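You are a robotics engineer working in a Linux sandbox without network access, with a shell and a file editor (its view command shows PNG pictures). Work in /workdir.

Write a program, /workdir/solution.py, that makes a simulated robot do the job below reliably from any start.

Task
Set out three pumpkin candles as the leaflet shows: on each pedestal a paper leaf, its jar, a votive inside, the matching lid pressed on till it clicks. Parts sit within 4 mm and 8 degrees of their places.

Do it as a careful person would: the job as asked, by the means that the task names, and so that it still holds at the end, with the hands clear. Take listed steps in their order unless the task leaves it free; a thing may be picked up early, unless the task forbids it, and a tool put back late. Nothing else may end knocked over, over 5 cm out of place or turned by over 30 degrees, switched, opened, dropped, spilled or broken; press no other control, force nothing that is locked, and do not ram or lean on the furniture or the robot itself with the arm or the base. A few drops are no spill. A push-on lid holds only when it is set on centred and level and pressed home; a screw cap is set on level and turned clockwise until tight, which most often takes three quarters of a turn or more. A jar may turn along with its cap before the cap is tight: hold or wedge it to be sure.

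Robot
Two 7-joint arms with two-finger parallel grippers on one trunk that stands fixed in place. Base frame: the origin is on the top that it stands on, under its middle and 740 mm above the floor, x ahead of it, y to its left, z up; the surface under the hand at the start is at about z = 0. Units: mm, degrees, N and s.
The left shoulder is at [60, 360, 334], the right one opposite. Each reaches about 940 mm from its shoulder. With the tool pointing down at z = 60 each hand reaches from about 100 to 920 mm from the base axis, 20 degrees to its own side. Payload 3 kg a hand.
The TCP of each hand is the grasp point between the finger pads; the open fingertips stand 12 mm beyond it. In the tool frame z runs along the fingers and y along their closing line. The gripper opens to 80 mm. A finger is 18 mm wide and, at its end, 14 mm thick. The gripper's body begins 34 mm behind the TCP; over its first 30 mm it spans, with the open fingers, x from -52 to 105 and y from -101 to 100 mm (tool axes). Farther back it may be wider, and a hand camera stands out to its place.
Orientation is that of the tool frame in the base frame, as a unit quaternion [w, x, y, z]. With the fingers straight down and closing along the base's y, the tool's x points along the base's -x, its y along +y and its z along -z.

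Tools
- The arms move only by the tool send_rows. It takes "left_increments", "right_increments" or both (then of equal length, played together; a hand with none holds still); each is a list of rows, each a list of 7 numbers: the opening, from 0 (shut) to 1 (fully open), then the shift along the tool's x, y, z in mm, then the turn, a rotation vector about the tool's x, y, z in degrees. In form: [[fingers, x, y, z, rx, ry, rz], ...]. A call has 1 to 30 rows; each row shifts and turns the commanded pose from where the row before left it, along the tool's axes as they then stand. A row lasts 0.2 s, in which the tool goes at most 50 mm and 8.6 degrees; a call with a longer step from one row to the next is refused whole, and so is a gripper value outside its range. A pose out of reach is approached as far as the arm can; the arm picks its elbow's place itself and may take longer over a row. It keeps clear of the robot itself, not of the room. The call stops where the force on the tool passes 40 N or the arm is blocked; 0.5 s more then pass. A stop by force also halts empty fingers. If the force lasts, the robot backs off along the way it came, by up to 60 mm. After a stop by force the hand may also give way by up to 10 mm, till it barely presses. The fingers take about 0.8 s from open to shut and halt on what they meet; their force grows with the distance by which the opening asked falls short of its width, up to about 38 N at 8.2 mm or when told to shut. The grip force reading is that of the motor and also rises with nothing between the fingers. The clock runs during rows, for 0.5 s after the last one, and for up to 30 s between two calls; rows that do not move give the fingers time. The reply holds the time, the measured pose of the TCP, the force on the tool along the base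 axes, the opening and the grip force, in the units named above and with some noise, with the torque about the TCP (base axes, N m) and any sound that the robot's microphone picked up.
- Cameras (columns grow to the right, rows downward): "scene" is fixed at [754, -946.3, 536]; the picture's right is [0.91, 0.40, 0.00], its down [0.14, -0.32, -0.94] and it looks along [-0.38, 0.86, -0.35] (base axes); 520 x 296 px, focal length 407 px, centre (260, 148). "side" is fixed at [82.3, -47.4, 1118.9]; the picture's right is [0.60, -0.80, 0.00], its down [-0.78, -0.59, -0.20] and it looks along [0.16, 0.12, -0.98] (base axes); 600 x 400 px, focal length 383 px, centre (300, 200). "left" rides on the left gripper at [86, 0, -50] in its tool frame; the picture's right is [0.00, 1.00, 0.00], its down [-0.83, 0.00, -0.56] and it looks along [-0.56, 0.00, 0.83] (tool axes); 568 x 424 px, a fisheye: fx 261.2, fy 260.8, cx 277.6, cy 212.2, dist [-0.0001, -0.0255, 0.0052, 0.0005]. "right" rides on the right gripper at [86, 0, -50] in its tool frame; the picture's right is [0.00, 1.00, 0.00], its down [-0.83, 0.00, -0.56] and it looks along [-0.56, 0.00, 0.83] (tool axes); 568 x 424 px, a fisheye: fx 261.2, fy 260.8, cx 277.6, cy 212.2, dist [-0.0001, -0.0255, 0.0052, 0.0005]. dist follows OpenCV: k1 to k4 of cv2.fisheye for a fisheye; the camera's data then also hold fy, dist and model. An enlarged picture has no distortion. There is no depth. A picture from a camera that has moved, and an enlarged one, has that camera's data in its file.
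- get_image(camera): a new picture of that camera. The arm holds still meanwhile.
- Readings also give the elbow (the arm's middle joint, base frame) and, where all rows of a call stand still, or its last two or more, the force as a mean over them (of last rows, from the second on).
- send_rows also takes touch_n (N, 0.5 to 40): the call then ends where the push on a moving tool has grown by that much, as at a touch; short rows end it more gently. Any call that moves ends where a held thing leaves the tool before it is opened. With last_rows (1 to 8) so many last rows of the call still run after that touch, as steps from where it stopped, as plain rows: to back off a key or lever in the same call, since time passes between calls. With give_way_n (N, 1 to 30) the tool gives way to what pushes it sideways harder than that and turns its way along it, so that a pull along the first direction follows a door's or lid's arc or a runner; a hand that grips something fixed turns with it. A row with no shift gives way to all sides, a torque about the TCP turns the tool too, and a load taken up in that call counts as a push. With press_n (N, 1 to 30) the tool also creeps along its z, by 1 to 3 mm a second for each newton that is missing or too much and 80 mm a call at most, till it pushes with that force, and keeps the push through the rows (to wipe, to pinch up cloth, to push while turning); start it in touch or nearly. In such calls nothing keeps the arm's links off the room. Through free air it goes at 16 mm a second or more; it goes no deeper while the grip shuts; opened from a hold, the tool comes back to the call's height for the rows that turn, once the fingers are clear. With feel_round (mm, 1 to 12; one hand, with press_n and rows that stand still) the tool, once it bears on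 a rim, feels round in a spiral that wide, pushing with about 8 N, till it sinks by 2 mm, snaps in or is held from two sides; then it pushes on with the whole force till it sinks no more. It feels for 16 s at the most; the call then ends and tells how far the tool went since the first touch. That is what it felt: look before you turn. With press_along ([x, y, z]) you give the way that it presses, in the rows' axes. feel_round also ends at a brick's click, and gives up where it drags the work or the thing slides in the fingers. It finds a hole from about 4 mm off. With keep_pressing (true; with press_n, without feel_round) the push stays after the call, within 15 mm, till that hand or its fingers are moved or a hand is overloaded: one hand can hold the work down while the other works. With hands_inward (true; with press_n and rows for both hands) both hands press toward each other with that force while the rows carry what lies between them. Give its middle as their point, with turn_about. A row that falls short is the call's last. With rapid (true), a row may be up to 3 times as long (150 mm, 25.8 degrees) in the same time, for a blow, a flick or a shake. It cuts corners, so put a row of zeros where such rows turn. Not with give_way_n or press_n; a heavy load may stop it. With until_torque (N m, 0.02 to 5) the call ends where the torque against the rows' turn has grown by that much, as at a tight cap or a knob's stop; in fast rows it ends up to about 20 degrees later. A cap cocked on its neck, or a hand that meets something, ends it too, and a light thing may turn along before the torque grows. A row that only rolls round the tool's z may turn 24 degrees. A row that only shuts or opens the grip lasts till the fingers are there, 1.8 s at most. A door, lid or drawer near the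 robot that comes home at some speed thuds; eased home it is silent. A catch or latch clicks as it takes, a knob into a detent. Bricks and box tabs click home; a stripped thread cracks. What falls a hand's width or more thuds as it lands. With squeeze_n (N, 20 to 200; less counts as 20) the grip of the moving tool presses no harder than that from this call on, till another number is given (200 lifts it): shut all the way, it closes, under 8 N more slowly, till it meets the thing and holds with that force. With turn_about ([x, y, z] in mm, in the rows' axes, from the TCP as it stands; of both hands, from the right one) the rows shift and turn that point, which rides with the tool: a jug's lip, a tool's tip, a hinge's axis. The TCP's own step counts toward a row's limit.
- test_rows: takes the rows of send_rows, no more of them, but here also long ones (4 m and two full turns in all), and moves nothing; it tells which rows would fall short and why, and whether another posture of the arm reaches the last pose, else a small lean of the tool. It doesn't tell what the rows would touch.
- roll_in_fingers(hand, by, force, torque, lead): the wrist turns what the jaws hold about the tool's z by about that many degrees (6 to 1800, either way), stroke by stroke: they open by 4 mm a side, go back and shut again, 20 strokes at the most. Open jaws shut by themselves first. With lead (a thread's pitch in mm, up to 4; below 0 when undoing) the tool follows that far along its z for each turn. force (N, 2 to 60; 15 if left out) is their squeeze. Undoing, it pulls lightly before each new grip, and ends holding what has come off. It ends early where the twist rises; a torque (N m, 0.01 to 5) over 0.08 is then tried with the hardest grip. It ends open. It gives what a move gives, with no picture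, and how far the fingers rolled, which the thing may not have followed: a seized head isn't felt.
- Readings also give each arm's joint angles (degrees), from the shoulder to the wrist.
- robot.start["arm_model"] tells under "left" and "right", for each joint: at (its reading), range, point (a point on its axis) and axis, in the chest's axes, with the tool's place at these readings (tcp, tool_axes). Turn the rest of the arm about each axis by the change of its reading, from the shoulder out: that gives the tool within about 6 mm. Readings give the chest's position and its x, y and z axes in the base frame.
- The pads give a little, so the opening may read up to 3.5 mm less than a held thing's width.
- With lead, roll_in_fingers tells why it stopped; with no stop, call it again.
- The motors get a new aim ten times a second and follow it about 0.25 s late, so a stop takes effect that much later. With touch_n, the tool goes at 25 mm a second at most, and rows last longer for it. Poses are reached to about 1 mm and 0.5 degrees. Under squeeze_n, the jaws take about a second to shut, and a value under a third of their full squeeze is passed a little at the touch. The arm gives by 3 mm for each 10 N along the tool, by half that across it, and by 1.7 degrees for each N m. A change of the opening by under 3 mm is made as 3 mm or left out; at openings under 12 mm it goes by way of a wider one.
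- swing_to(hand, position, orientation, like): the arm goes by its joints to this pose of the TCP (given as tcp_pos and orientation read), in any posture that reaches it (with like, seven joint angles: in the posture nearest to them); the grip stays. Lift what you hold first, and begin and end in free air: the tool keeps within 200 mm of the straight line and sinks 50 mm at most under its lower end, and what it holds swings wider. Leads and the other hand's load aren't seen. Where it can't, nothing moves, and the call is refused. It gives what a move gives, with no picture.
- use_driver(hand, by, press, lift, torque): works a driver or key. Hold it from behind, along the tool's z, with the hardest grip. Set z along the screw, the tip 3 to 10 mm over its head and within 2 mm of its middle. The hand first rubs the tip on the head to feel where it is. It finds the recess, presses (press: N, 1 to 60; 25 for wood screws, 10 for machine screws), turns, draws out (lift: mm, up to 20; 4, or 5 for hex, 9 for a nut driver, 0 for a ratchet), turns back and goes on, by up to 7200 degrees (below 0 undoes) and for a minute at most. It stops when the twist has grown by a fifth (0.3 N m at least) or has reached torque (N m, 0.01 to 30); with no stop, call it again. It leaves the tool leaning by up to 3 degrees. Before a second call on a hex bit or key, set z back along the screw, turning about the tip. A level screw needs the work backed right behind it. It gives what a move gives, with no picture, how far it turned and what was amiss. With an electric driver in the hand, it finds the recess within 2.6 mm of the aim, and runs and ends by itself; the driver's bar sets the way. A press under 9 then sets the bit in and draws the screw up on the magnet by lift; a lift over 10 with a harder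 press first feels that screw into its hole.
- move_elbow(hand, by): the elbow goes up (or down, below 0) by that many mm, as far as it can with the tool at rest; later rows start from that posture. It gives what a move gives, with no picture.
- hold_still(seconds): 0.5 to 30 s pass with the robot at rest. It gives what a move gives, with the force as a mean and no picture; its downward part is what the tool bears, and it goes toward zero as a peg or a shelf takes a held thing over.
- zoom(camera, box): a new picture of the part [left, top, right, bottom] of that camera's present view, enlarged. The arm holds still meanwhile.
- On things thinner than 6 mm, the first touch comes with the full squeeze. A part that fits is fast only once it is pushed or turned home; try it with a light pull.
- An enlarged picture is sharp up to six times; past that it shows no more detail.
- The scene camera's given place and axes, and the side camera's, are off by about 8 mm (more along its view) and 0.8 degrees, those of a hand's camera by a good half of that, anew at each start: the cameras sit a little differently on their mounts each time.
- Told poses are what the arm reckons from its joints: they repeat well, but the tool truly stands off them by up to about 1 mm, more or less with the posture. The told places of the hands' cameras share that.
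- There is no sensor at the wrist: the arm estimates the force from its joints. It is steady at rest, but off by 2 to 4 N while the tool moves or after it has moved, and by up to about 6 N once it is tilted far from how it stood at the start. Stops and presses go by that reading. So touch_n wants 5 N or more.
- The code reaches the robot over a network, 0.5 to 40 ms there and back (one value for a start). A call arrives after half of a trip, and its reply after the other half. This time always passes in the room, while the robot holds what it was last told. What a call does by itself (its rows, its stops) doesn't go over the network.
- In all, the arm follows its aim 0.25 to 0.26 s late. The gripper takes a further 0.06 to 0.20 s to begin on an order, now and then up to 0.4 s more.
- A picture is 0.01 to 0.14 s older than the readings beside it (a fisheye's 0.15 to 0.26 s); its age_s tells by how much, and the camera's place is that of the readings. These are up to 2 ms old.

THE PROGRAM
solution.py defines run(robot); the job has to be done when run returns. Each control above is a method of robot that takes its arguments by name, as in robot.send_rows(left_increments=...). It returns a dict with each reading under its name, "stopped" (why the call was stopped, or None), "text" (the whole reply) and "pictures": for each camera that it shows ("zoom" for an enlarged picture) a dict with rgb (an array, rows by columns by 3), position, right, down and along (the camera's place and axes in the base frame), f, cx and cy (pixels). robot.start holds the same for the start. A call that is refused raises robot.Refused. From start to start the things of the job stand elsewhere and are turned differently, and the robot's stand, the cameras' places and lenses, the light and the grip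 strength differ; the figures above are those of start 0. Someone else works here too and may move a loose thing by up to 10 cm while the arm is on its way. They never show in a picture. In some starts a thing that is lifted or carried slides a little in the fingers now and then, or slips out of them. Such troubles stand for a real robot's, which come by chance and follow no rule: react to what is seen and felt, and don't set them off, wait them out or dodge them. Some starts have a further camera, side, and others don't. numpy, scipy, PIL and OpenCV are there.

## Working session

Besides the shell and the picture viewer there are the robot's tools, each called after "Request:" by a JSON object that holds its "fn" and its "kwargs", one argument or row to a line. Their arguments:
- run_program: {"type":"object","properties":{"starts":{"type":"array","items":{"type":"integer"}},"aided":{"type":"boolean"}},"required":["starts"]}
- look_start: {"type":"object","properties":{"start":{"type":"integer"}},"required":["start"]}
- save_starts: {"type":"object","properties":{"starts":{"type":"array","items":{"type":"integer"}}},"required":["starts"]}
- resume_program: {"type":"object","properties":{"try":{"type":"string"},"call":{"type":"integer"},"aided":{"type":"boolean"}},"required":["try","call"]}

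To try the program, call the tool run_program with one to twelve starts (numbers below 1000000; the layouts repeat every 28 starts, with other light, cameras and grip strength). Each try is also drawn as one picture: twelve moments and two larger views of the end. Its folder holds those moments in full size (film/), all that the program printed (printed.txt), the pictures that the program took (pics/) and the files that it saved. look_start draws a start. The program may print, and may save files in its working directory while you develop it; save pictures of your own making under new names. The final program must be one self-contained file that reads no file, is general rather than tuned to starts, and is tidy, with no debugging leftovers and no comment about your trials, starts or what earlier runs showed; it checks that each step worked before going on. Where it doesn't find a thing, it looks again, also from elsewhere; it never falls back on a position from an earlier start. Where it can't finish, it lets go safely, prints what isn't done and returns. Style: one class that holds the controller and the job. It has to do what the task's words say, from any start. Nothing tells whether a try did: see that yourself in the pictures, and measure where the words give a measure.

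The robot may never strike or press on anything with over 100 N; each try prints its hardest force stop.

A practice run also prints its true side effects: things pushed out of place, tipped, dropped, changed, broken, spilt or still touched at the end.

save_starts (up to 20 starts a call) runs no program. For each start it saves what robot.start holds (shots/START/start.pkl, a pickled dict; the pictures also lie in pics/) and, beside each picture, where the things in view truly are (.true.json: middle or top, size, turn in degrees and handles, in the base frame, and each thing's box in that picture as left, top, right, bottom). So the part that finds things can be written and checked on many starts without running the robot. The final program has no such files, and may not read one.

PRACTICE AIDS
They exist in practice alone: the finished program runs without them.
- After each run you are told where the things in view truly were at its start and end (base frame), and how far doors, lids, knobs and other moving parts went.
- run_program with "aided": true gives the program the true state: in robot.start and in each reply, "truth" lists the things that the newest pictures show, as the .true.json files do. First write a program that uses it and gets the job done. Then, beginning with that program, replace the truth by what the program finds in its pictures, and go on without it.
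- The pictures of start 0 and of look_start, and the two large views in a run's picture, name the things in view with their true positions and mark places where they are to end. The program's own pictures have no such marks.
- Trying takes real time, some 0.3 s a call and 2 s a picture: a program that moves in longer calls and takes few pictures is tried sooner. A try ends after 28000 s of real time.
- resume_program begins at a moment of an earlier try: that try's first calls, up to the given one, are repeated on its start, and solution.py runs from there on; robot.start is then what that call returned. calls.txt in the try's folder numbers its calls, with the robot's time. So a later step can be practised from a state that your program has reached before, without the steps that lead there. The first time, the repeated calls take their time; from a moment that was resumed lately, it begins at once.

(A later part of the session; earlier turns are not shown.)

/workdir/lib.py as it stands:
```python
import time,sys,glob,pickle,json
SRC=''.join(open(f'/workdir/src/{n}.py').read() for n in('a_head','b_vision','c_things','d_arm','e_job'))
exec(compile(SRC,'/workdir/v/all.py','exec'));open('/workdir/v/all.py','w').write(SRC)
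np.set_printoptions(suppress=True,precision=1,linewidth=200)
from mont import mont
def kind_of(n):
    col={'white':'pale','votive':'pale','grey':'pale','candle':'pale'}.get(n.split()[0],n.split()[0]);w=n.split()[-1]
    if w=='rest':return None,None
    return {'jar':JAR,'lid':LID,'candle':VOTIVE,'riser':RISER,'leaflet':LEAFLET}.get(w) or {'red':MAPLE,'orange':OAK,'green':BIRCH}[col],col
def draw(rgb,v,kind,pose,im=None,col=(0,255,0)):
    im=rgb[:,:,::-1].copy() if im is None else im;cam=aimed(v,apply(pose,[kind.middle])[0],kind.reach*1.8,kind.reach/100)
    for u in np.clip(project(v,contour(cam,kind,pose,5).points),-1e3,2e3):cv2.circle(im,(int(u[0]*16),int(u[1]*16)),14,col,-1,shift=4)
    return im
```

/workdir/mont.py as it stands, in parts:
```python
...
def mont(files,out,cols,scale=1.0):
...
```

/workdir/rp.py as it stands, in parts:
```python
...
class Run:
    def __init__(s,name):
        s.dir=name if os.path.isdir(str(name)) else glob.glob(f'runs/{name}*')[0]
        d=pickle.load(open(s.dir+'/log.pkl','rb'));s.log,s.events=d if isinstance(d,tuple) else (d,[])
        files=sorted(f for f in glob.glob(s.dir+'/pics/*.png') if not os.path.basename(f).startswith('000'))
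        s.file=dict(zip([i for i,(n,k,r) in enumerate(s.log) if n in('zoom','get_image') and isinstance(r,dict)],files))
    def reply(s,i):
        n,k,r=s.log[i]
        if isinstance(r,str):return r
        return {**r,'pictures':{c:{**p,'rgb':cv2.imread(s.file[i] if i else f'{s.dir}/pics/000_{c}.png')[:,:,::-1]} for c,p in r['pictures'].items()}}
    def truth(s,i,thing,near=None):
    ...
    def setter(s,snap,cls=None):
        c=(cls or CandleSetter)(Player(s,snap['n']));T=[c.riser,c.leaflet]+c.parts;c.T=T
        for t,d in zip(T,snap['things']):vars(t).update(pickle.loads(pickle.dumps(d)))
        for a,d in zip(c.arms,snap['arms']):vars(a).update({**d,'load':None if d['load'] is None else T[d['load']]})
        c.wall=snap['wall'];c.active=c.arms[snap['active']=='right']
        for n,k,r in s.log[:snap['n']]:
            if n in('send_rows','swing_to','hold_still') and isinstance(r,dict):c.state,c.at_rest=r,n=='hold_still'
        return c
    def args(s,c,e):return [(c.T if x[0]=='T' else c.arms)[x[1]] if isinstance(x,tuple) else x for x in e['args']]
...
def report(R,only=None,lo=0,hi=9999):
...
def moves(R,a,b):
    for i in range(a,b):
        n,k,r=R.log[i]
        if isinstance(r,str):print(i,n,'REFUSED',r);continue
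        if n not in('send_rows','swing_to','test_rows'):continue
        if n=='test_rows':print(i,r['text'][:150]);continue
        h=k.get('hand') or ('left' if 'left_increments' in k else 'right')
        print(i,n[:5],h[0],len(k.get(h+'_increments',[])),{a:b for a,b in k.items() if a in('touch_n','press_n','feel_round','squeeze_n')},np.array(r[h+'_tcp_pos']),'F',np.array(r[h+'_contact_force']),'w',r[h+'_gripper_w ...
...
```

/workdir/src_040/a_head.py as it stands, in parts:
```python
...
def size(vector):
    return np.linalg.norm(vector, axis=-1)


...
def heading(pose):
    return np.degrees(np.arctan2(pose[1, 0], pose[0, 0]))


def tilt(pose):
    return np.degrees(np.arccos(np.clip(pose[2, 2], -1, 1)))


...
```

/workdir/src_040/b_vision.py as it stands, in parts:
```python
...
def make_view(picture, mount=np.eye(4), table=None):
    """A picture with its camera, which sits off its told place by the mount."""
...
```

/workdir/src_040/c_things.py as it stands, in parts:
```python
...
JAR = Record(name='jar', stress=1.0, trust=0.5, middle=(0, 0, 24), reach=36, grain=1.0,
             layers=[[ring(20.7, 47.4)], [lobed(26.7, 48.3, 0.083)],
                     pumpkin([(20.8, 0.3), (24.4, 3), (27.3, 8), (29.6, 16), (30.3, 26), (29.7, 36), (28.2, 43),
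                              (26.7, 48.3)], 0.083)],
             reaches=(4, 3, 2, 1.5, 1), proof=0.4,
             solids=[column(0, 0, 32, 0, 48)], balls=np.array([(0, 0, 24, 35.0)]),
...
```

Request:
{"fn": "run_program", "kwargs": {
  "starts": [1410,1411,1412,1413,1414,1415,1416,1417,1418]
}}

```text
start 1410: the program ran to its end; ended at 683 s after 529 calls; force stops 0; side effects: none; picture: runs/040_start1410/film.png
truly, at the start (base frame, mm): grey candle riser middle [323.0, -106.0, 38.0], turned -89.0 degrees; red maple paper leaf middle [383.0, 204.0, 30.0], turned -82.0 degrees; white pumpkin jar middle [192.0, -345.0, 24.0], turned -109.0 degrees; votive candle middle [172.0, -168.0, 19.0], turned -25.0 degrees; orange oak paper leaf middle [57.0, 200.0, 25.0], turned -120.0 degrees; blue pumpkin jar middle [145.0, -69.0, 24.0], turned -135.0 degrees; votive candle middle [530.0, -390.0, 19.0], turned 130.0 degrees; green birch paper leaf middle [250.0, 193.0, 30.0], turned -84.0 degrees; orange pumpkin jar middle [101.0, 21.0, 24.0], turned -179.0 degrees; votive candle middle [450.0, -551.0, 19.0], turned 19.0 degrees; white jar lid middle [131.0, -480.0, 25.0], turned -164.0 degrees; blue jar lid middle [333.0, -557.0, 25.0], turned -106.0 degrees; orange jar lid middle [350.0, -423.0, 25.0], turned 55.0 degrees; candle leaflet middle [679.0, -110.0, 133.0], turned -91.0 degrees
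truly, at the end (base frame, mm): grey candle riser middle [323.0, -106.0, 38.0], turned -89.0 degrees; red maple paper leaf middle [317.0, 30.0, 54.0], turned 166.0 degrees; white pumpkin jar middle [321.0, 27.0, 65.0], turned -53.0 degrees; votive candle middle [320.0, 27.0, 66.0], turned -6.0 degrees; orange oak paper leaf middle [322.0, -106.0, 89.0], turned -170.0 degrees; blue pumpkin jar middle [322.0, -106.0, 100.0], turned -90.0 degrees; votive candle middle [326.0, -244.0, 82.0], turned 171.0 degrees; green birch paper leaf middle [320.0, -243.0, 70.0], turned -160.0 degrees; orange pumpkin jar middle [326.0, -243.0, 81.0], turned 127.0 degrees; votive candle middle [321.0, -107.0, 101.0], turned 98.0 degrees; white jar lid middle [321.0, 27.0, 107.0], turned -91.0 degrees; blue jar lid middle [322.0, -106.0, 142.0], turned -88.0 degrees; orange jar lid middle [326.0, -243.0, 123.0], turned -89.0 degrees
orange leaf: it sits 2.3 mm and 0 degrees off
orange jar: it sits 2.7 mm and 0 degrees off
All three candles are set out.

start 1411: the program ran to its end; ended at 554 s after 428 calls; force stops 0; side effects: none; picture: runs/040_start1411/film.png
truly, at the start (base frame, mm): grey candle riser middle [345.0, 80.0, 38.0], turned -90.0 degrees; red maple paper leaf middle [481.0, 98.0, 14.0], turned 7.0 degrees; white pumpkin jar middle [274.0, -210.0, 24.0], turned -79.0 degrees; votive candle middle [237.0, 179.0, 19.0], turned -62.0 degrees; orange oak paper leaf middle [310.0, 472.0, 23.0], turned -144.0 degrees; blue pumpkin jar middle [486.0, -71.0, 24.0], turned -99.0 degrees; votive candle middle [119.0, 86.0, 19.0], turned 129.0 degrees; green birch paper leaf middle [461.0, 358.0, 28.0], turned 82.0 degrees; orange pumpkin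 jar middle [508.0, 234.0, 24.0], turned 169.0 degrees; votive candle middle [217.0, 24.0, 19.0], turned -105.0 degrees; white jar lid middle [534.0, -279.0, 25.0], turned 25.0 degrees; blue jar lid middle [475.0, -166.0, 25.0], turned 13.0 degrees; orange jar lid middle [368.0, -263.0, 25.0], turned -46.0 degrees; candle leaflet middle [672.0, 66.0, 133.0], turned -92.0 degrees; leaf rest middle [461.0, 393.0, 8.0], turned -97.0 degrees
truly, at the end (base frame, mm): grey candle riser middle [345.0, 80.0, 38.0], turned -90.0 degrees; red maple paper leaf middle [342.0, 216.0, 54.0], turned 165.0 degrees; white pumpkin jar middle [345.0, 217.0, 65.0], turned -53.0 degrees; votive candle middle [346.0, 216.0, 66.0], turned 33.0 degrees; orange oak paper leaf middle [344.0, 80.0, 89.0], turned -170.0 degrees; blue pumpkin jar middle [344.0, 80.0, 100.0], turned -89.0 degrees; votive candle middle [345.0, 80.0, 101.0], turned 63.0 degrees; green birch paper leaf middle [341.0, -57.0, 70.0], turned -160.0 degrees; orange pumpkin jar middle [345.0, -56.0, 81.0], turned 90.0 degrees; votive candle middle [344.0, -55.0, 82.0], turned -170.0 degrees; white jar lid middle [345.0, 217.0, 107.0], turned -89.0 degrees; blue jar lid middle [344.0, 80.0, 142.0], turned -90.0 degrees; orange jar lid middle [345.0, -56.0, 123.0], turned -90.0 degrees
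green leaf: the green leaf is not where it was
orange jar: it sits 2.8 mm and 1 degrees off
All three candles are set out.

start 1412: the program ran to its end; ended at 557 s after 437 calls; force stops 0; side effects: none; picture: runs/040_start1412/film.png
truly, at the start (base frame, mm): grey candle riser middle [366.0, 189.0, 38.0], turned -91.0 degrees; red maple paper leaf middle [575.0, 451.0, 32.0], turned 79.0 degrees; white pumpkin jar middle [158.0, 268.0, 24.0], turned 113.0 degrees; votive candle middle [223.0, -278.0, 19.0], turned -153.0 degrees; orange oak paper leaf middle [238.0, 585.0, 23.0], turned -88.0 degrees; blue pumpkin jar middle [193.0, 437.0, 24.0], turned -27.0 degrees; votive candle middle [192.0, 16.0, 19.0], turned -92.0 degrees; green birch paper leaf middle [418.0, 501.0, 30.0], turned -100.0 degrees; orange pumpkin jar middle [485.0, 194.0, 24.0], turned 41.0 degrees; votive candle middle [485.0, 59.0, 19.0], turned 51.0 degrees; white jar lid middle [302.0, -127.0, 25.0], turned 116.0 degrees; blue jar lid middle [448.0, -222.0, 25.0], turned 17.0 degrees; orange jar lid middle [469.0, -60.0, 25.0], turned -44.0 degrees; candle leaflet middle [649.0, 108.0, 133.0], turned -88.0 degrees; leaf rest middle [423.0, 505.0, 8.0], turned -102.0 degrees
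truly, at the end (base frame, mm): grey candle riser middle [366.0, 189.0, 38.0], turned -91.0 degrees; red maple paper leaf middle [366.0, 325.0, 54.0], turned 164.0 degrees; white pumpkin jar middle [368.0, 323.0, 65.0], turned 127.0 degrees; votive candle middle [366.0, 191.0, 101.0], turned -172.0 degrees; orange oak paper leaf middle [366.0, 190.0, 89.0], turned -171.0 degrees; blue pumpkin jar middle [366.0, 190.0, 100.0], turned -91.0 degrees; votive candle middle [364.0, 53.0, 82.0], turned -64.0 degrees; green birch paper leaf middle [359.0, 53.0, 70.0], turned -161.0 degrees; orange pumpkin jar middle [364.0, 55.0, 81.0], turned -19.0 degrees; votive candle middle [368.0, 324.0, 66.0], turned 14.0 degrees; white jar lid middle [368.0, 323.0, 107.0], turned -91.0 degrees; blue jar lid middle [366.0, 190.0, 142.0], turned -91.0 degrees; orange jar lid middle [364.0, 55.0, 123.0], turned -90.0 degrees
votive for the blue jar: the fingers did not close on it
votive for the blue jar: the votive for the blue jar is not where it was
All three candles are set out.

start 1413: the program ran to its end; ended at 529 s after 416 calls; force stops 0; side effects: none; picture: runs/040_start1413/film.png
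truly, at the start (base frame, mm): grey candle riser middle [331.0, 225.0, 38.0], turned -91.0 degrees; red maple paper leaf middle [602.0, 564.0, 24.0], turned -86.0 degrees; white pumpkin jar middle [112.0, -22.0, 24.0], turned -95.0 degrees; votive candle middle [485.0, 208.0, 19.0], turned 62.0 degrees; orange oak paper leaf middle [243.0, 653.0, 30.0], turned -67.0 degrees; blue pumpkin jar middle [173.0, 211.0, 24.0], turned 4.0 degrees; votive candle middle [431.0, -46.0, 19.0], turned 27.0 degrees; green birch paper leaf middle [471.0, 383.0, 14.0], turned 95.0 degrees; orange pumpkin jar middle [290.0, 476.0, 24.0], turned 2.0 degrees; votive candle middle [470.0, 34.0, 19.0], turned -33.0 degrees; white jar lid middle [468.0, -137.0, 25.0], turned -85.0 degrees; blue jar lid middle [296.0, -30.0, 25.0], turned 107.0 degrees; orange jar lid middle [301.0, -203.0, 25.0], turned 106.0 degrees; candle leaflet middle [683.0, 236.0, 133.0], turned -89.0 degrees; leaf rest middle [395.0, 596.0, 8.0], turned -104.0 degrees
truly, at the end (base frame, mm): grey candle riser middle [331.0, 225.0, 38.0], turned -91.0 degrees; red maple paper leaf middle [329.0, 361.0, 54.0], turned 164.0 degrees; white pumpkin jar middle [332.0, 361.0, 65.0], turned -54.0 degrees; votive candle middle [331.0, 361.0, 66.0], turned 96.0 degrees; orange oak paper leaf middle [330.0, 225.0, 89.0], turned -171.0 degrees; blue pumpkin jar middle [331.0, 226.0, 100.0], turned 162.0 degrees; votive candle middle [331.0, 226.0, 101.0], turned 57.0 degrees; green birch paper leaf middle [323.0, 89.0, 70.0], turned -161.0 degrees; orange pumpkin jar middle [327.0, 90.0, 81.0], turned -53.0 degrees; votive candle middle [327.0, 91.0, 82.0], turned -18.0 degrees; white jar lid middle [332.0, 361.0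, 107.0], turned -90.0 degrees; blue jar lid middle [331.0, 226.0, 142.0], turned -90.0 degrees; orange jar lid middle [327.0, 90.0, 123.0], turned -90.0 degrees
votive for the white jar: the fingers did not close on it
votive for the white jar: the votive for the white jar is not where it was
All three candles are set out.

start 1414: the program ran to its end; ended at 542 s after 423 calls; force stops 0; side effects: none; picture: runs/040_start1414/film.png
truly, at the start (base frame, mm): grey candle riser middle [347.0, 95.0, 38.0], turned -91.0 degrees; red maple paper leaf middle [583.0, 434.0, 27.0], turned -135.0 degrees; white pumpkin jar middle [135.0, 11.0, 24.0], turned 164.0 degrees; votive candle middle [400.0, -216.0, 19.0], turned 36.0 degrees; orange oak paper leaf middle [195.0, 260.0, 14.0], turned -119.0 degrees; blue pumpkin jar middle [472.0, 0.0, 24.0], turned -134.0 degrees; votive candle middle [177.0, -202.0, 19.0], turned 56.0 degrees; green birch paper leaf middle [415.0, 426.0, 30.0], turned -102.0 degrees; orange pumpkin jar middle [233.0, -78.0, 24.0], turned -60.0 degrees; votive candle middle [236.0, 114.0, 19.0], turned 104.0 degrees; white jar lid middle [77.0, -97.0, 25.0], turned 178.0 degrees; blue jar lid middle [390.0, -333.0, 25.0], turned -97.0 degrees; orange jar lid middle [389.0, -142.0, 25.0], turned 104.0 degrees; candle leaflet middle [667.0, 54.0, 133.0], turned -94.0 degrees; leaf rest middle [420.0, 430.0, 8.0], turned -104.0 degrees
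truly, at the end (base frame, mm): grey candle riser middle [347.0, 95.0, 38.0], turned -91.0 degrees; red maple paper leaf middle [345.0, 231.0, 54.0], turned 164.0 degrees; white pumpkin jar middle [350.0, 231.0, 65.0], turned 126.0 degrees; votive candle middle [349.0, 230.0, 66.0], turned 80.0 degrees; orange oak paper leaf middle [346.0, 95.0, 89.0], turned -171.0 degrees; blue pumpkin jar middle [347.0, 95.0, 100.0], turned -126.0 degrees; votive candle middle [345.0, -39.0, 82.0], turned -22.0 degrees; green birch paper leaf middle [341.0, -42.0, 70.0], turned -161.0 degrees; orange pumpkin jar middle [346.0, -40.0, 81.0], turned -162.0 degrees; votive candle middle [348.0, 95.0, 101.0], turned 90.0 degrees; white jar lid middle [350.0, 231.0, 107.0], turned -95.0 degrees; blue jar lid middle [347.0, 95.0, 142.0], turned -91.0 degrees; orange jar lid middle [345.0, -40.0, 123.0], turned -90.0 degrees
orange leaf: it slipped out of the fingers
white jar: it sits 0.8 mm and 7 degrees off
All three candles are set out.

start 1415: the program ran to its end; ended at 604 s after 444 calls; force stops 0; side effects: none; picture: runs/040_start1415/film.png
truly, at the start (base frame, mm): grey candle riser middle [241.0, 177.0, 38.0], turned 85.0 degrees; red maple paper leaf middle [383.0, 609.0, 30.0], turned -168.0 degrees; white pumpkin jar middle [48.0, 206.0, 24.0], turned -96.0 degrees; votive candle middle [63.0, 82.0, 19.0], turned -162.0 degrees; orange oak paper leaf middle [70.0, 526.0, 26.0], turned 148.0 degrees; blue pumpkin jar middle [160.0, -185.0, 24.0], turned -102.0 degrees; votive candle middle [397.0, 288.0, 19.0], turned 93.0 degrees; green birch paper leaf middle [233.0, 595.0, 30.0], turned 106.0 degrees; orange pumpkin jar middle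 [412.0, 404.0, 24.0], turned 116.0 degrees; votive candle middle [378.0, -217.0, 19.0], turned 158.0 degrees; white jar lid middle [445.0, 158.0, 25.0], turned -7.0 degrees; blue jar lid middle [442.0, -81.0, 25.0], turned -76.0 degrees; orange jar lid middle [369.0, 16.0, 25.0], turned 167.0 degrees; candle leaflet middle [617.0, 234.0, 133.0], turned -85.0 degrees
truly, at the end (base frame, mm): grey candle riser middle [241.0, 177.0, 38.0], turned 85.0 degrees; red maple paper leaf middle [233.0, 42.0, 54.0], turned -20.0 degrees; white pumpkin jar middle [229.0, 43.0, 65.0], turned -58.0 degrees; votive candle middle [252.0, 311.0, 82.0], turned 93.0 degrees; orange oak paper leaf middle [241.0, 177.0, 89.0], turned 5.0 degrees; blue pumpkin jar middle [241.0, 177.0, 100.0], turned -129.0 degrees; votive candle middle [240.0, 177.0, 101.0], turned 94.0 degrees; green birch paper leaf middle [257.0, 313.0, 70.0], turned 15.0 degrees; orange pumpkin jar middle [252.0, 312.0, 81.0], turned -94.0 degrees; votive candle middle [230.0, 42.0, 66.0], turned -129.0 degrees; white jar lid middle [229.0, 43.0, 107.0], turned 86.0 degrees; blue jar lid middle [241.0, 177.0, 142.0], turned 87.0 degrees; orange jar lid middle [252.0, 312.0, 123.0], turned 87.0 degrees
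orange leaf: no grip reaches it
All three candles are set out.

start 1416: the program ran to its end; ended at 480 s after 387 calls; force stops 0; side effects: none; picture: runs/040_start1416/film.png
truly, at the start (base frame, mm): grey candle riser middle [344.0, 60.0, 38.0], turned -90.0 degrees; red maple paper leaf middle [577.0, 459.0, 24.0], turned -86.0 degrees; white pumpkin jar middle [209.0, 133.0, 24.0], turned 77.0 degrees; votive candle middle [382.0, -379.0, 19.0], turned 108.0 degrees; orange oak paper leaf middle [196.0, 275.0, 14.0], turned -105.0 degrees; blue pumpkin jar middle [172.0, -147.0, 24.0], turned 155.0 degrees; votive candle middle [233.0, 28.0, 19.0], turned 129.0 degrees; green birch paper leaf middle [405.0, 401.0, 30.0], turned -91.0 degrees; orange pumpkin jar middle [129.0, 16.0, 24.0], turned -67.0 degrees; votive candle middle [467.0, 151.0, 19.0], turned -107.0 degrees; white jar lid middle [444.0, -151.0, 25.0], turned -90.0 degrees; blue jar lid middle [541.0, -339.0, 25.0], turned -13.0 degrees; orange jar lid middle [562.0, -257.0, 25.0], turned 18.0 degrees; candle leaflet middle [649.0, 118.0, 133.0], turned -98.0 degrees; leaf rest middle [409.0, 406.0, 8.0], turned -93.0 degrees
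truly, at the end (base frame, mm): grey candle riser middle [344.0, 60.0, 38.0], turned -90.0 degrees; red maple paper leaf middle [338.0, 196.0, 54.0], turned 165.0 degrees; white pumpkin jar middle [343.0, 196.0, 65.0], turned 19.0 degrees; votive candle middle [345.0, -74.0, 82.0], turned 163.0 degrees; orange oak paper leaf middle [342.0, 60.0, 89.0], turned -170.0 degrees; blue pumpkin jar middle [344.0, 61.0, 100.0], turned 163.0 degrees; votive candle middle [344.0, 60.0, 101.0], turned 99.0 degrees; green birch paper leaf middle [339.0, -78.0, 70.0], turned -160.0 degrees; orange pumpkin jar middle [345.0, -74.0, 81.0], turned -126.0 degrees; votive candle middle [342.0, 196.0, 66.0], turned -153.0 degrees; white jar lid middle [343.0, 196.0, 107.0], turned -89.0 degrees; blue jar lid middle [344.0, 61.0, 142.0], turned -89.0 degrees; orange jar lid middle [345.0, -74.0, 123.0], turned -89.0 degrees
All three candles are set out.

start 1417: the program ran to its end; ended at 2025 s after 1510 calls; force stops 0; side effects: none; picture: runs/040_start1417/film.png
truly, at the start (base frame, mm): grey candle riser middle [351.0, 273.0, 38.0], turned -90.0 degrees; red maple paper leaf middle [559.0, 636.0, 21.0], turned 13.0 degrees; white pumpkin jar middle [495.0, 217.0, 24.0], turned -126.0 degrees; votive candle middle [396.0, -195.0, 19.0], turned -147.0 degrees; orange oak paper leaf middle [235.0, 698.0, 22.0], turned 94.0 degrees; blue pumpkin jar middle [96.0, 197.0, 24.0], turned -157.0 degrees; votive candle middle [473.0, 105.0, 19.0], turned 122.0 degrees; green birch paper leaf middle [349.0, 592.0, 30.0], turned -96.0 degrees; orange pumpkin jar middle [202.0, 276.0, 24.0], turned 73.0 degrees; votive candle middle [502.0, -38.0, 19.0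], turned 169.0 degrees; white jar lid middle [192.0, 25.0, 25.0], turned 6.0 degrees; blue jar lid middle [395.0, -105.0, 25.0], turned 12.0 degrees; orange jar lid middle [210.0, -130.0, 25.0], turned -103.0 degrees; candle leaflet middle [666.0, 220.0, 133.0], turned -88.0 degrees; leaf rest middle [353.0, 596.0, 8.0], turned -98.0 degrees
truly, at the end (base frame, mm): grey candle riser middle [351.0, 273.0, 38.0], turned -90.0 degrees; red maple paper leaf middle [349.0, 410.0, 54.0], turned 164.0 degrees; white pumpkin jar middle [352.0, 408.0, 65.0], turned -90.0 degrees; votive candle middle [352.0, 408.0, 66.0], turned -13.0 degrees; orange oak paper leaf middle [350.0, 274.0, 89.0], turned -170.0 degrees; blue pumpkin jar middle [351.0, 275.0, 100.0], turned -163.0 degrees; votive candle middle [351.0, 274.0, 101.0], turned 117.0 degrees; green birch paper leaf middle [345.0, 138.0, 70.0], turned -161.0 degrees; orange pumpkin jar middle [350.0, 139.0, 81.0], turned 14.0 degrees; votive candle middle [584.0, -167.0, 19.0], turned -101.0 degrees; white jar lid middle [352.0, 408.0, 107.0], turned -90.0 degrees; blue jar lid middle [351.0, 275.0, 142.0], turned -89.0 degrees; orange jar lid middle [210.0, -130.0, 25.0], turned -103.0 degrees
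ething on its way down
votive for the orange jar: the hand met something on its way down
votive for the orange jar: the hand met something on its way down
votive for the orange jar: the hand met something on its way down
votive for the orange jar: the hand met something on its way down
votive for the orange jar: the hand met something on its way down
votive for the orange jar: the hand met something on its way down
votive for the orange jar: the hand met something on its way down
votive for the orange jar: the hand met something on its way down
votive for the orange jar: the hand met something on its way down
votive for the orange jar: the hand met something on its way down
votive for the orange jar: the hand met something on its way down
votive for the orange jar: the hand met something on its way down
votive for the orange jar: the way down is not clear
votive for the orange jar: the hand met something on its way down
votive for the orange jar: the hand met something on its way down
votive for the orange jar: the hand met something on its way down
votive for the orange jar: the hand met something on its way down
votive for the orange jar: the hand met something on its way down
votive for the orange jar: the hand met something on its way down
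votive for the orange jar: the hand met something on its way down
votive for the orange jar: the hand met something on its way down
votive for the orange jar: the hand met something on its way down
votive for the orange jar: the hand met something on its way down
votive for the orange jar: the hand met something on its way down
votive for the orange jar: the hand met something on its way down
votive for the orange jar: the hand met something on its way down
votive for the orange jar: the hand met something on its way down
votive for the orange jar: the hand met something on its way down
votive for the orange jar: the hand met something on its way down
votive for the orange jar: the hand met something on its way down
votive for the orange jar: the hand met something on its way down
votive for the orange jar: the hand met something on its way down
votive for the orange jar: the hand met something on its way down
votive for the orange jar: the hand met something on its way down
votive for the orange jar: the hand met something on its way down
votive for the orange jar: the hand met something on its way down
votive for the orange jar: the hand met something on its way down
Not done: votive for the orange jar, orange lid

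start 1418: the program ran to its end; ended at 575 s after 455 calls; force stops 0; side effects: none; picture: runs/040_start1418/film.png
truly, at the start (base frame, mm): grey candle riser middle [319.0, 168.0, 38.0], turned -87.0 degrees; red maple paper leaf middle [486.0, 577.0, 26.0], turned 162.0 degrees; white pumpkin jar middle [149.0, -17.0, 24.0], turned -5.0 degrees; votive candle middle [423.0, -126.0, 19.0], turned 163.0 degrees; orange oak paper leaf middle [123.0, 575.0, 29.0], turned 96.0 degrees; blue pumpkin jar middle [189.0, 210.0, 24.0], turned 71.0 degrees; votive candle middle [195.0, 78.0, 19.0], turned -78.0 degrees; green birch paper leaf middle [326.0, 511.0, 30.0], turned -103.0 degrees; orange pumpkin jar middle [461.0, 285.0, 24.0], turned 7.0 degrees; votive candle middle [267.0, -116.0, 19.0], turned 68.0 degrees; white jar lid middle [183.0, -143.0, 25.0], turned -177.0 degrees; blue jar lid middle [447.0, 48.0, 25.0], turned 139.0 degrees; orange jar lid middle [403.0, -245.0, 25.0], turned 120.0 degrees; candle leaflet middle [678.0, 215.0, 133.0], turned -89.0 degrees
truly, at the end (base frame, mm): grey candle riser middle [319.0, 168.0, 38.0], turned -87.0 degrees; red maple paper leaf middle [309.0, 304.0, 54.0], turned 168.0 degrees; white pumpkin jar middle [313.0, 303.0, 65.0], turned -14.0 degrees; votive candle middle [314.0, 303.0, 66.0], turned -163.0 degrees; orange oak paper leaf middle [318.0, 169.0, 89.0], turned -168.0 degrees; blue pumpkin jar middle [320.0, 169.0, 100.0], turned 130.0 degrees; votive candle middle [327.0, 33.0, 82.0], turned -150.0 degrees; green birch paper leaf middle [321.0, 31.0, 70.0], turned -157.0 degrees; orange pumpkin jar middle [327.0, 33.0, 81.0], turned -51.0 degrees; votive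 candle middle [320.0, 169.0, 101.0], turned 148.0 degrees; white jar lid middle [313.0, 303.0, 107.0], turned -88.0 degrees; blue jar lid middle [320.0, 169.0, 142.0], turned -86.0 degrees; orange jar lid middle [327.0, 33.0, 123.0], turned -87.0 degrees
orange leaf: it sits 2.6 mm and 2 degrees off
white lid: the way down is not clear
All three candles are set out.
```

```bash
cd /workdir && uniq -c runs/040_start1417/printed.txt | head -20; python - <<'E'
from rp import *
R=Run('040_start1417')
E=[e for e in R.events if e['name']=='place' and 'error' in e]
print([(e['before']['n'],e['after']['n'],e['error'][:12]) for e in E[:14]])
a=E[0]['before']['n']
report(R,None,a-25,E[2]['after']['n'])
moves(R,a-14,E[3]['after']['n'])
E
```

```text
      1 orange jar: it slipped out of the fingers
      1 orange jar: no grip reaches it
      1 orange jar: the way down is not clear
      4 orange jar: no grip reaches it
      2 orange jar: the way down is not clear
      4 orange jar: no grip reaches it
      2 orange jar: the way down is not clear
      1 orange jar: no grip reaches it
      1 orange jar: it sits 1.1 mm and 16 degrees off
      1 orange jar: it sits 4.0 mm and 5 degrees off
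      1 orange jar: it sits 0.1 mm and 7 degrees off
      1 orange jar: it sits 0.5 mm and 8 degrees off
     35 votive for the orange jar: the hand met something on its way down
      1 votive for the orange jar: the way down is not clear
     24 votive for the orange jar: the hand met something on its way down
      1 Not done: votive for the orange jar, orange lid
[(464, 472, 'the hand met'), (472, 480, 'the hand met'), (480, 488, 'the hand met'), (513, 521, 'the hand met'), (521, 529, 'the hand met'), (529, 537, 'the hand met'), (558, 566, 'the hand met'), (566, 574, 'the hand met'), (574, 582, 'the hand met'), (627, 635, 'the hand met'), (635, 643, 'the hand met'), (643, 651, 'the hand met'), (672, 680, 'the hand met'), (680, 688, 'the hand met')]
 443 measure_g l palvot no truth | blind no truth 
 444 find_at   l paljar no truth
 453 see_riser l riser  no truth
--
 454 find_at   l palvot no truth
 458 find_at   l palvot no truth
 467 measure_g l palvot no truth | blind no truth 
 468 find_at   l orajar no truth
     !! the hand met something on its way down
 475 measure_g l palvot no truth | blind no truth 
 476 find_at   l orajar no truth
     !! the hand met something on its way down
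 483 measure_g l palvot no truth | blind no truth 
 484 find_at   l orajar no truth
     !! the hand met something on its way down
450 swing l 0 {} [376.9 408.3 216.8] F [-1.5  1.8  1.3] w 63.7  
454 send_ l 1 {} [377.1 408.4 216.8] F [-1.6  1.8  1.4] w 63.7  
455 swing l 0 {} [501.3 -53.3 121.1] F [-0.9  2.1  0.6] w 63.7  
458 every row is in reach
459 send_ l 3 {'touch_n': 12} [501.6 -38.6  63.7] F [0.9 1.7 2.9] w 63.7  
460 send_ l 2 {'touch_n': 8} [502.4 -39.   40.6] F [0.9 0.8 0.9] w 63.7  
461 send_ l 2 {'touch_n': 8} [502.1 -39.   33.6] F [ 0.8  1.6 -0.1] w 63.7  
462 send_ l 1 {'squeeze_n': 20} [502.1 -39.   33.5] F [ 0.8  1.6 -0.3] w 36.0  
463 send_ l 5 {} [499.8 -54.1 121.7] F [ 2.4 -0.5 -1.9] w 36.0  
464 swing l 0 {} [353.8 123.5 209.3] F [-0.7  0.7  0.3] w 36.0  
468 every row is in reach
469 send_ l 4 {'touch_n': 12} [348.4 139.  150.6] F [-0.5  1.   0. ] w 36.0  
470 send_ l 2 {'touch_n': 8} [348.7 138.5 138.2] F [-0.6  1.4 -0.3] w 36.0 stopped in row 2 (left hand): the force on the tool changed by as much as was asked; the commanded pose now lies on the row's line, as far along as the tool got 
471 send_ l 5 {} [351.9 126.3 209.1] F [1.  2.1 1.4] w 36.0  
472 swing l 0 {} [359.2 130.1 208.5] F [-1.2  1.6  0.9] w 36.0  
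476 every row is in reach
477 send_ l 4 {'touch_n': 12} [347.5 138.4 150.6] F [-1.6  1.9 -0.9] w 36.0  
478 send_ l 2 {'touch_n': 8} [347.9 138.5 138.1] F [-0.5  2.4  1.4] w 36.0 stopped in row 2 (left hand): the force on the tool changed by as much as was asked; the commanded pose now lies on the row's line, as far along as the tool got 
479 send_ l 5 {} [358.  130.6 208.9] F [-0.8  2.  -0.1] w 36.0  
480 swing l 0 {} [361.5 138.2 209.2] F [-1.6  2.   1.2] w 36.0  
484 every row is in reach
485 send_ l 3 {'touch_n': 12} [348.4 138.4 150.3] F [0.8 1.2 1.4] w 36.0  
486 send_ l 2 {'touch_n': 8} [348.4 138.6 138.1] F [0.2 3.  2.4] w 36.0 stopped in row 2 (left hand): the force on the tool changed by as much as was asked; the commanded pose now lies on the row's line, as far along as the tool got 
487 send_ l 5 {} [361.8 139.5 209.2] F [0.  2.4 2.2] w 36.0  
488 swing l 0 {} [471.1 -41.  200.4] F [-0.8  2.2  0.6] w 36.0  
489 swing l 0 {} [ 504.5 -221.   122. ] F [1.4 1.7 0. ] w 36.0  
492 every row is in reach
493 send_ l 4 {'touch_n': 12} [ 516.7 -213.4   63. ] F [0.5 1.5 0.7] w 36.0  
494 send_ l 2 {'touch_n': 8} [ 516.2 -213.2   40.6] F [-0.6  1.8  0.7] w 36.0  
495 send_ l 6 {'touch_n': 6} [ 516.7 -214.2   33.4] F [-1.6  0.6  1.5] w 36.0 stopped in row 6 (left hand): the force on the tool changed by as much as was asked; the commanded pose now lies on the row's line, as far along as the tool got 
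496 send_ l 1 {} [ 516.1 -213.3   33.4] F [-0.7 -0.2  1.6] w 64.1  
497 send_ l 6 {} [ 504.8 -220.2  121.3] F [-0.9  1.8  0.8] w 64.1  
500 swing l 0 {} [599.  114.1 476.8] F [-1.   0.9  1.8] w 64.1  
501 swing l 0 {} [347.2 360.3 670.2] F [0.8 2.  0.5] w 64.1  
502 send_ r 1 {} [ 347.5 -360.7  669.9] F [-1.1  0.8  0.2] w 64.1  
503 swing r 0 {} [ 546.9 -288.8  409.3] F [ 0.2  0.5 -0.5] w 64.1  
504 swing r 0 {} [ 516.3 -213.8  121.8] F [ 0.2 -0.8 -1.2] w 64.1  
507 every row is in reach
508 send_ r 4 {'touch_n': 12} [ 517.  -212.6   61. ] F [-0.1 -0.2  1.2] w 64.1  
509 send_ r 2 {'touch_n': 8} [ 516.9 -212.7   38.9] F [ 1.6 -0.7 -0.8] w 64.1  
510 send_ r 2 {'touch_n': 8} [ 517.1 -212.8   31.4] F [-0.5 -1.2 -0.7] w 64.1  
511 send_ r 1 {'squeeze_n': 20} [ 517.2 -212.8   31.3] F [-0.5 -1.3 -0.8] w 35.6  
512 send_ r 6 {} [ 516.5 -213.6  121.2] F [ 0.6  0.1 -2.3] w 35.6  
513 swing r 0 {} [348.8 138.1 208.8] F [ 1.4  0.8 -1.3] w 35.6  
517 every row is in reach
518 send_ r 3 {'touch_n': 12} [349.8 138.3 148.9] F [ 0.7 -0.3 -1.4] w 35.6  
519 send_ r 2 {'touch_n': 8} [349.7 138.7 136.3] F [ 0.4 -1.1 -1.2] w 35.6 stopped in row 2 (right hand): the force on the tool changed by as much as was asked; the commanded pose now lies on the row's line, as far along as the tool got 
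520 send_ r 5 {} [350.2 136.4 208.4] F [-0.4 -0.8 -0.3] w 35.6  
```

```bash
cd /workdir && python - <<'E'
from rp import *
R=Run('040_start1417');ims=[]
for e in R.events:
    if e['name']=='find_at' and e['after']['n']<520:
        c=R.setter(e['after']);a=R.args(c,e)
        if a[1].kind is JAR and a[1].colour=='orange':
            i=e['after']['n']-1;p=e.get('result')
            print(i,None if p is None else (p[:3,3],round(tilt(p)),round(heading(p))))
            if p is not None:
                pic=next(iter(R.reply(i)['pictures'].values()));v=make_view(pic,a[0].mount,a[0].table);ims.append(cv2.resize(draw(pic['rgb'],v,JAR,p),(400,400)))
mont(ims,'v/a.png',5)
E
```

```text
58 (array([202.2, 276.2,  -0.2]), 0, 0)
188 (array([256.5, 363.1,  -0. ]), 0, 13)
263 (array([255.3, 363.6,  -0. ]), 0, 2)
268 (array([257.1, 363.1,  -0.1]), 0, 14)
299 (array([282. , 355.9,  21.4]), 86, -116)
308 (array([282.5, 359.7,  20.6]), 85, -108)
326 (array([257.3, 363.8,   0. ]), 0, 28)
348 (array([350.4, 139. ,  56.7]), 0, -107)
353 (array([351.4, 137.7,  56.7]), 0, -99)
373 (array([352.6, 140.5,  56.7]), 0, 157)
378 (array([352.4, 141.7,  56.8]), 0, 155)
390 (array([349.3, 138.3,  56.8]), 0, 155)
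395 (array([348.8, 138.5,  56.8]), 0, 144)
407 (array([349.8, 138.3,  56.8]), 0, 134)
415 (array([348.9, 138.6,  56.8]), 0, 132)
427 (array([348.2, 138.6,  56.8]), 0, 129)
467 (array([348.2, 138.5,  56.8]), 0, 123)
475 (array([347.8, 138.2,  56.8]), 0, 123)
483 (array([348.3, 138.7,  56.8]), 0, 123)
516 (array([349.3, 138.8,  56.8]), 0, 107)
```

View /workdir/v/a.png

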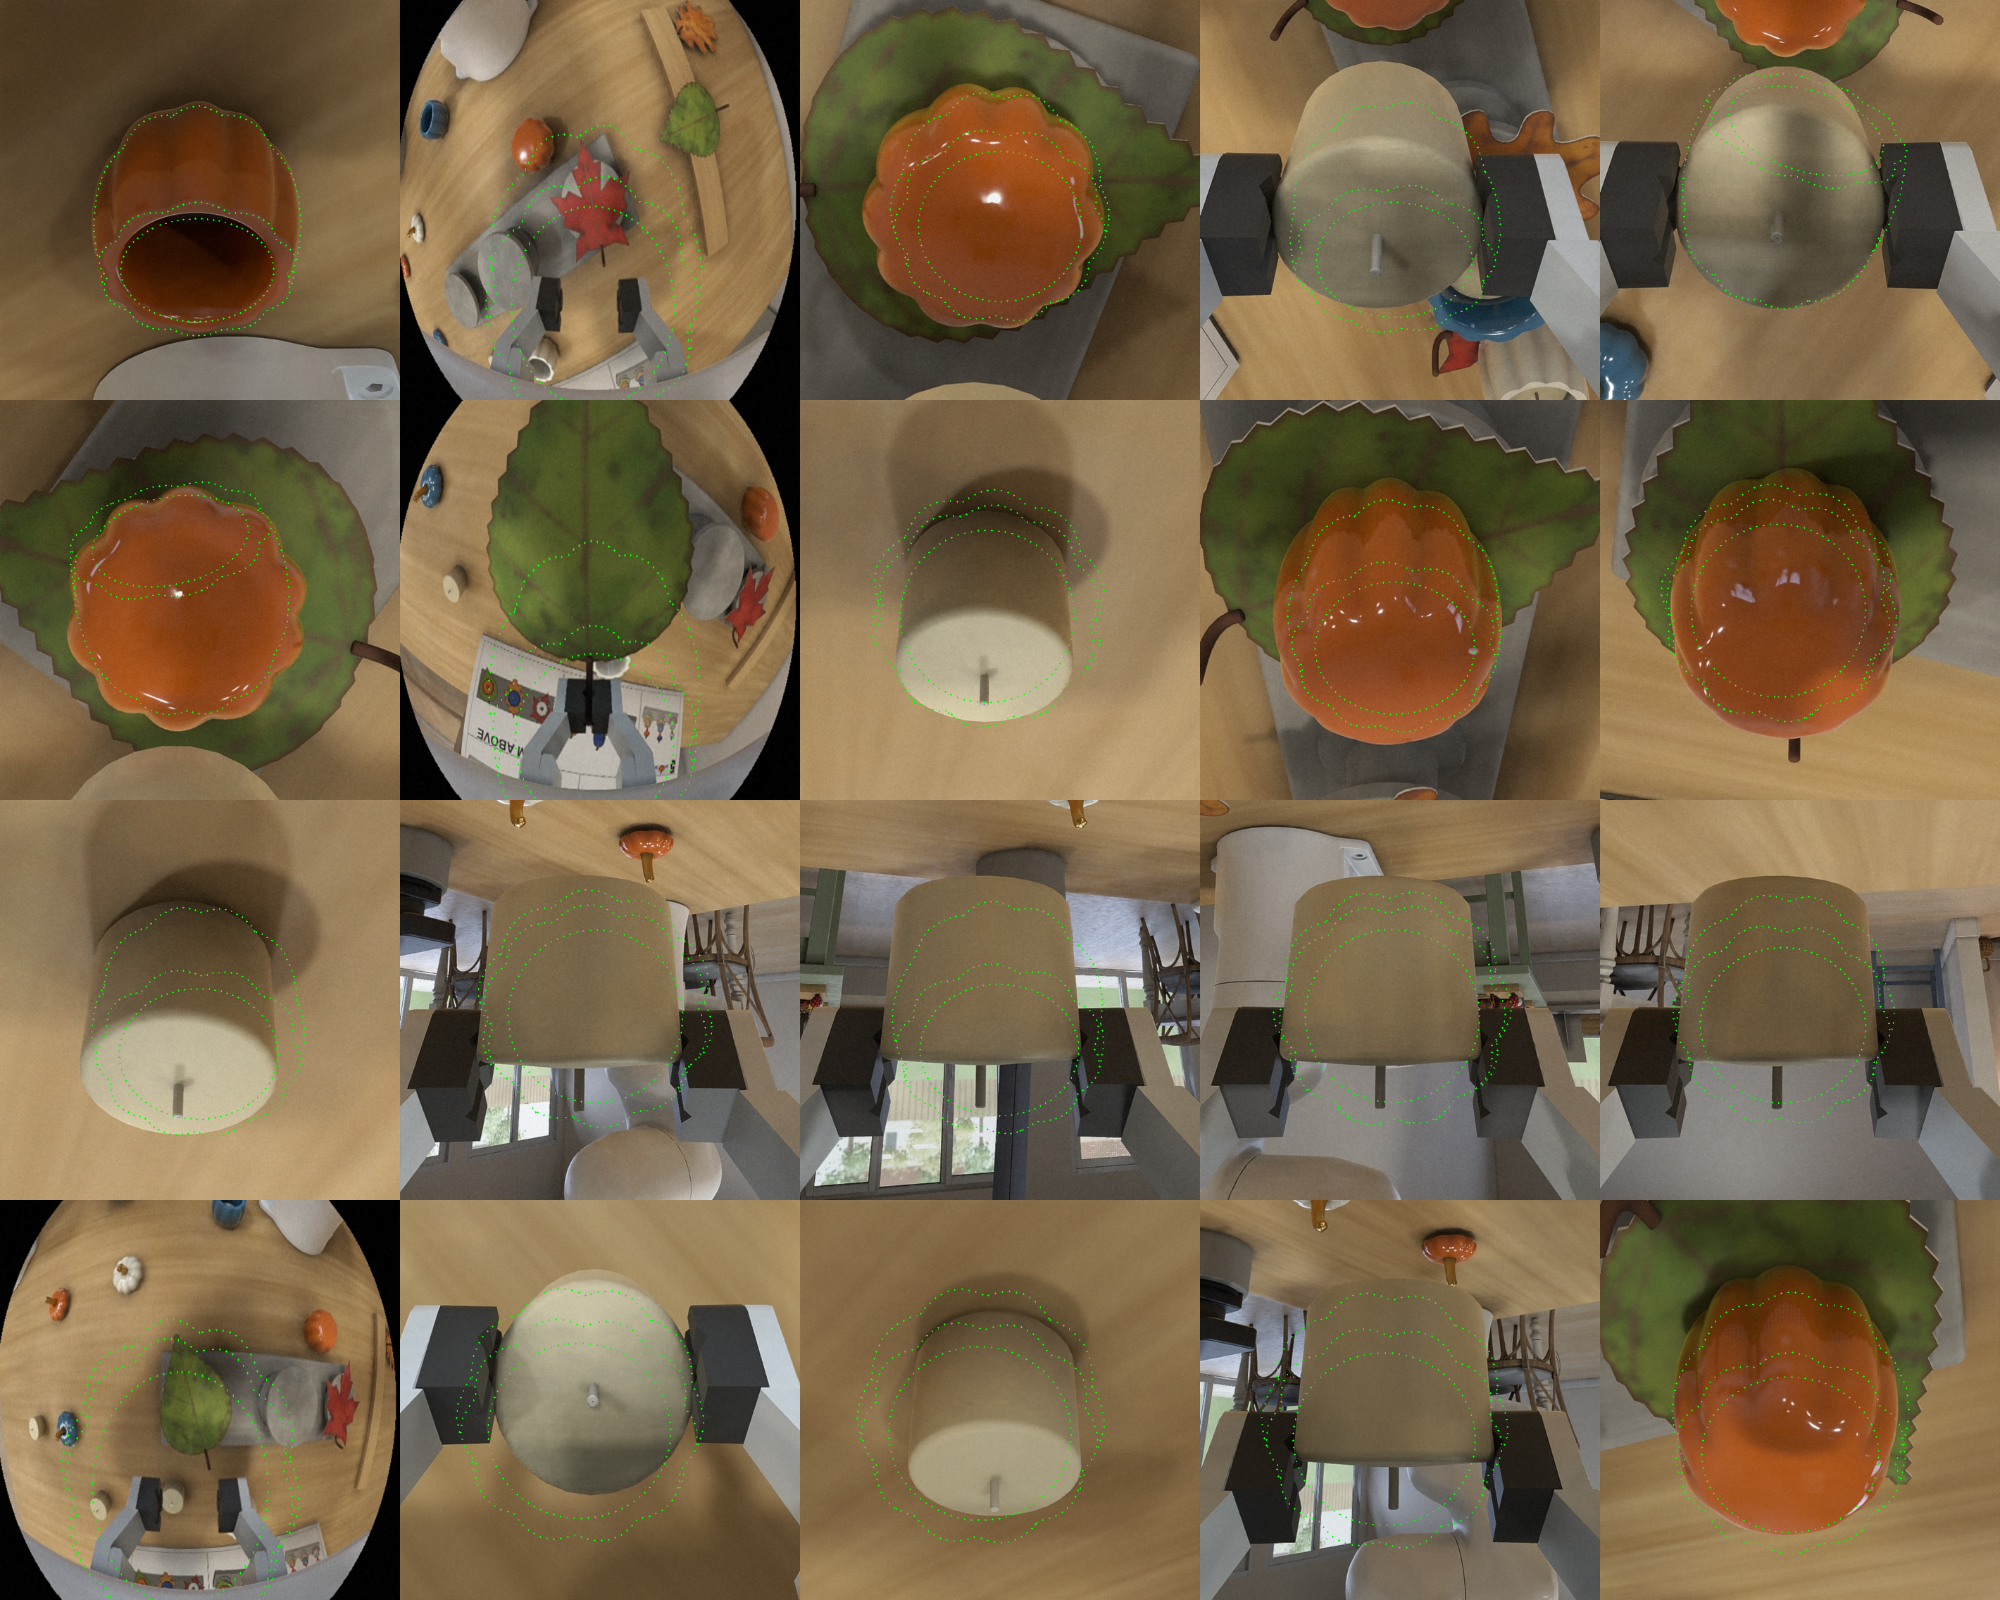

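```bash
cd /workdir && sed -i "s/files=sorted(f for f in glob.glob(s.dir+'\/pics\/\*.png') if not os.path.basename(f).startswith('000'))/files=sorted((f for f in glob.glob(s.dir+'\/pics\/*.png') if not os.path.basename(f).startswith('000')),key=lambda f:int(os.path.basename(f).split('_')[0]))/" rp.py && cat > t_slips.py <<'E'
from rp import *
ims=[]
for d in sorted(glob.glob('runs/*')):
    if not os.path.exists(d+'/log.pkl') or not os.path.exists(d+'/printed.txt') or 'slipped' not in open(d+'/printed.txt').read(): continue
    R=Run(d)
    for e in R.events:
        if e['name'] in('pick','place') and 'slipped' in e.get('error',''):
            i=e['after']['n']-1; n,k,r=R.log[i]; h=k.get('hand') or ('left' if 'left_increments' in k else 'right')
            a=e['before']['arms'][h=='right']; ix=a['load'] if e['name']=='place' else e['args'][1][1]
            was=e['before']['things'][ix]['pose']
            s=next((x for x in R.events if x['name']=='scan' and x['before']['n']>=i and x['after']['things'][ix]['pose'] is not None),None)
            p=s and s['after']['things'][ix]['pose']
            print(d[5:],['-','-','leaf','jar','votive','lid'][(ix-2)//3+2],i,'z',r[h+'_tcp_pos'][2],'w',r[h+'_gripper_width'],None if p is None else (round(tilt(p)),round(size(p[:2,3]-np.array(r[h+'_tcp_pos'][:2])))))
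E
python t_slips.py; python - <<'E'
from rp import *
R=Run('040_start1417')
e=[e for e in R.events if 'slipped' in e.get('error','') and e['name']=='pick'][0];a=e['after']['n'];moves(R,a-8,a+8)
ims=[cv2.resize(cv2.imread(R.file[i]),(450,450)) for i in sorted(R.file) if a-8<i<400 and i in [x['after']['n']-1 for x in R.events if x['name']=='find_at' and x['args'][1]==('T',6)] or a<i<a+8]
mont(ims,'v/a.png',5)
E
```

```text
013_start60 lid 433 z 105.7 w 0.0 (0, 0)
014_start103 leaf 348 z 113.2 w 0.0 (0, 47)
015_start47 votive 389 z 108.7 w 18.7 (0, 12)
015_start47 lid 557 z 116.9 w 0.0 (0, 14)
025_start162 votive 284 z 138.5 w 0.0 (0, 10)
026_start168 jar 211 z 120.2 w 41.7 (0, 13)
027_start193 jar 149 z 99.4 w 48.1 (0, 17)
027_start193 votive 293 z 94.0 w 20.0 (0, 9)
027_start193 votive 351 z 94.0 w 25.9 (0, 11)
027_start194 lid 371 z 126.8 w 0.0 (0, 37)
029_start205 lid 385 z 101.8 w 0.0 (0, 6)
029_start206 votive 378 z 105.1 w 11.8 (0, 14)
029_start213 votive 248 z 90.5 w 24.5 (0, 15)
030_start246 votive 260 z 120.6 w 16.2 (0, 11)
030_start251 lid 412 z 98.5 w 0.0 (0, 5)
034_start1269 votive 305 z 114.4 w 22.9 (0, 11)
040_start1414 leaf 114 z 109.3 w 0.0 (0, 45)
040_start1417 jar 64 z 119.7 w 40.3 (91, 103)
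59 every row is in reach
60 send_ r 4 {'touch_n': 12} [201.6 276.   63.6] F [-1.1 -0.1 -0.6] w 79.9  
61 send_ r 2 {'touch_n': 8} [202.  275.8  40.8] F [-0.9  0.7 -1.5] w 79.9  
62 send_ r 2 {'touch_n': 8} [202.2 276.4  33.6] F [-1.5 -1.3  0. ] w 79.9  
63 send_ r 1 {'squeeze_n': 20} [202.2 276.4  33.6] F [-1.5 -1.2  0. ] w 58.3  
64 send_ r 6 {} [214.  267.  119.7] F [-1.4  0.  -1.6] w 40.3 stopped in row 6 (right hand): the held thing left the tool; the commanded pose is now the measured one 
65 swing r 0 {} [530.2 -40.4 392.7] F [1.1 0.9 0.4] w 0.0  
66 swing r 0 {} [ 347.1 -360.2  669.9] F [ 1.6 -0.7 -1.5] w 0.0  
67 send_ l 1 {} [347.3 360.  669.9] F [1.2 0.9 2.1] w 31.7  
68 swing l 0 {} [539.7 515.1 413. ] F [-0.6  1.1 -0.8] w 31.7  
69 swing l 0 {} [510.6 633.  123.9] F [-0.7  1.3  0.5] w 31.7  
72 every row is in reach
```

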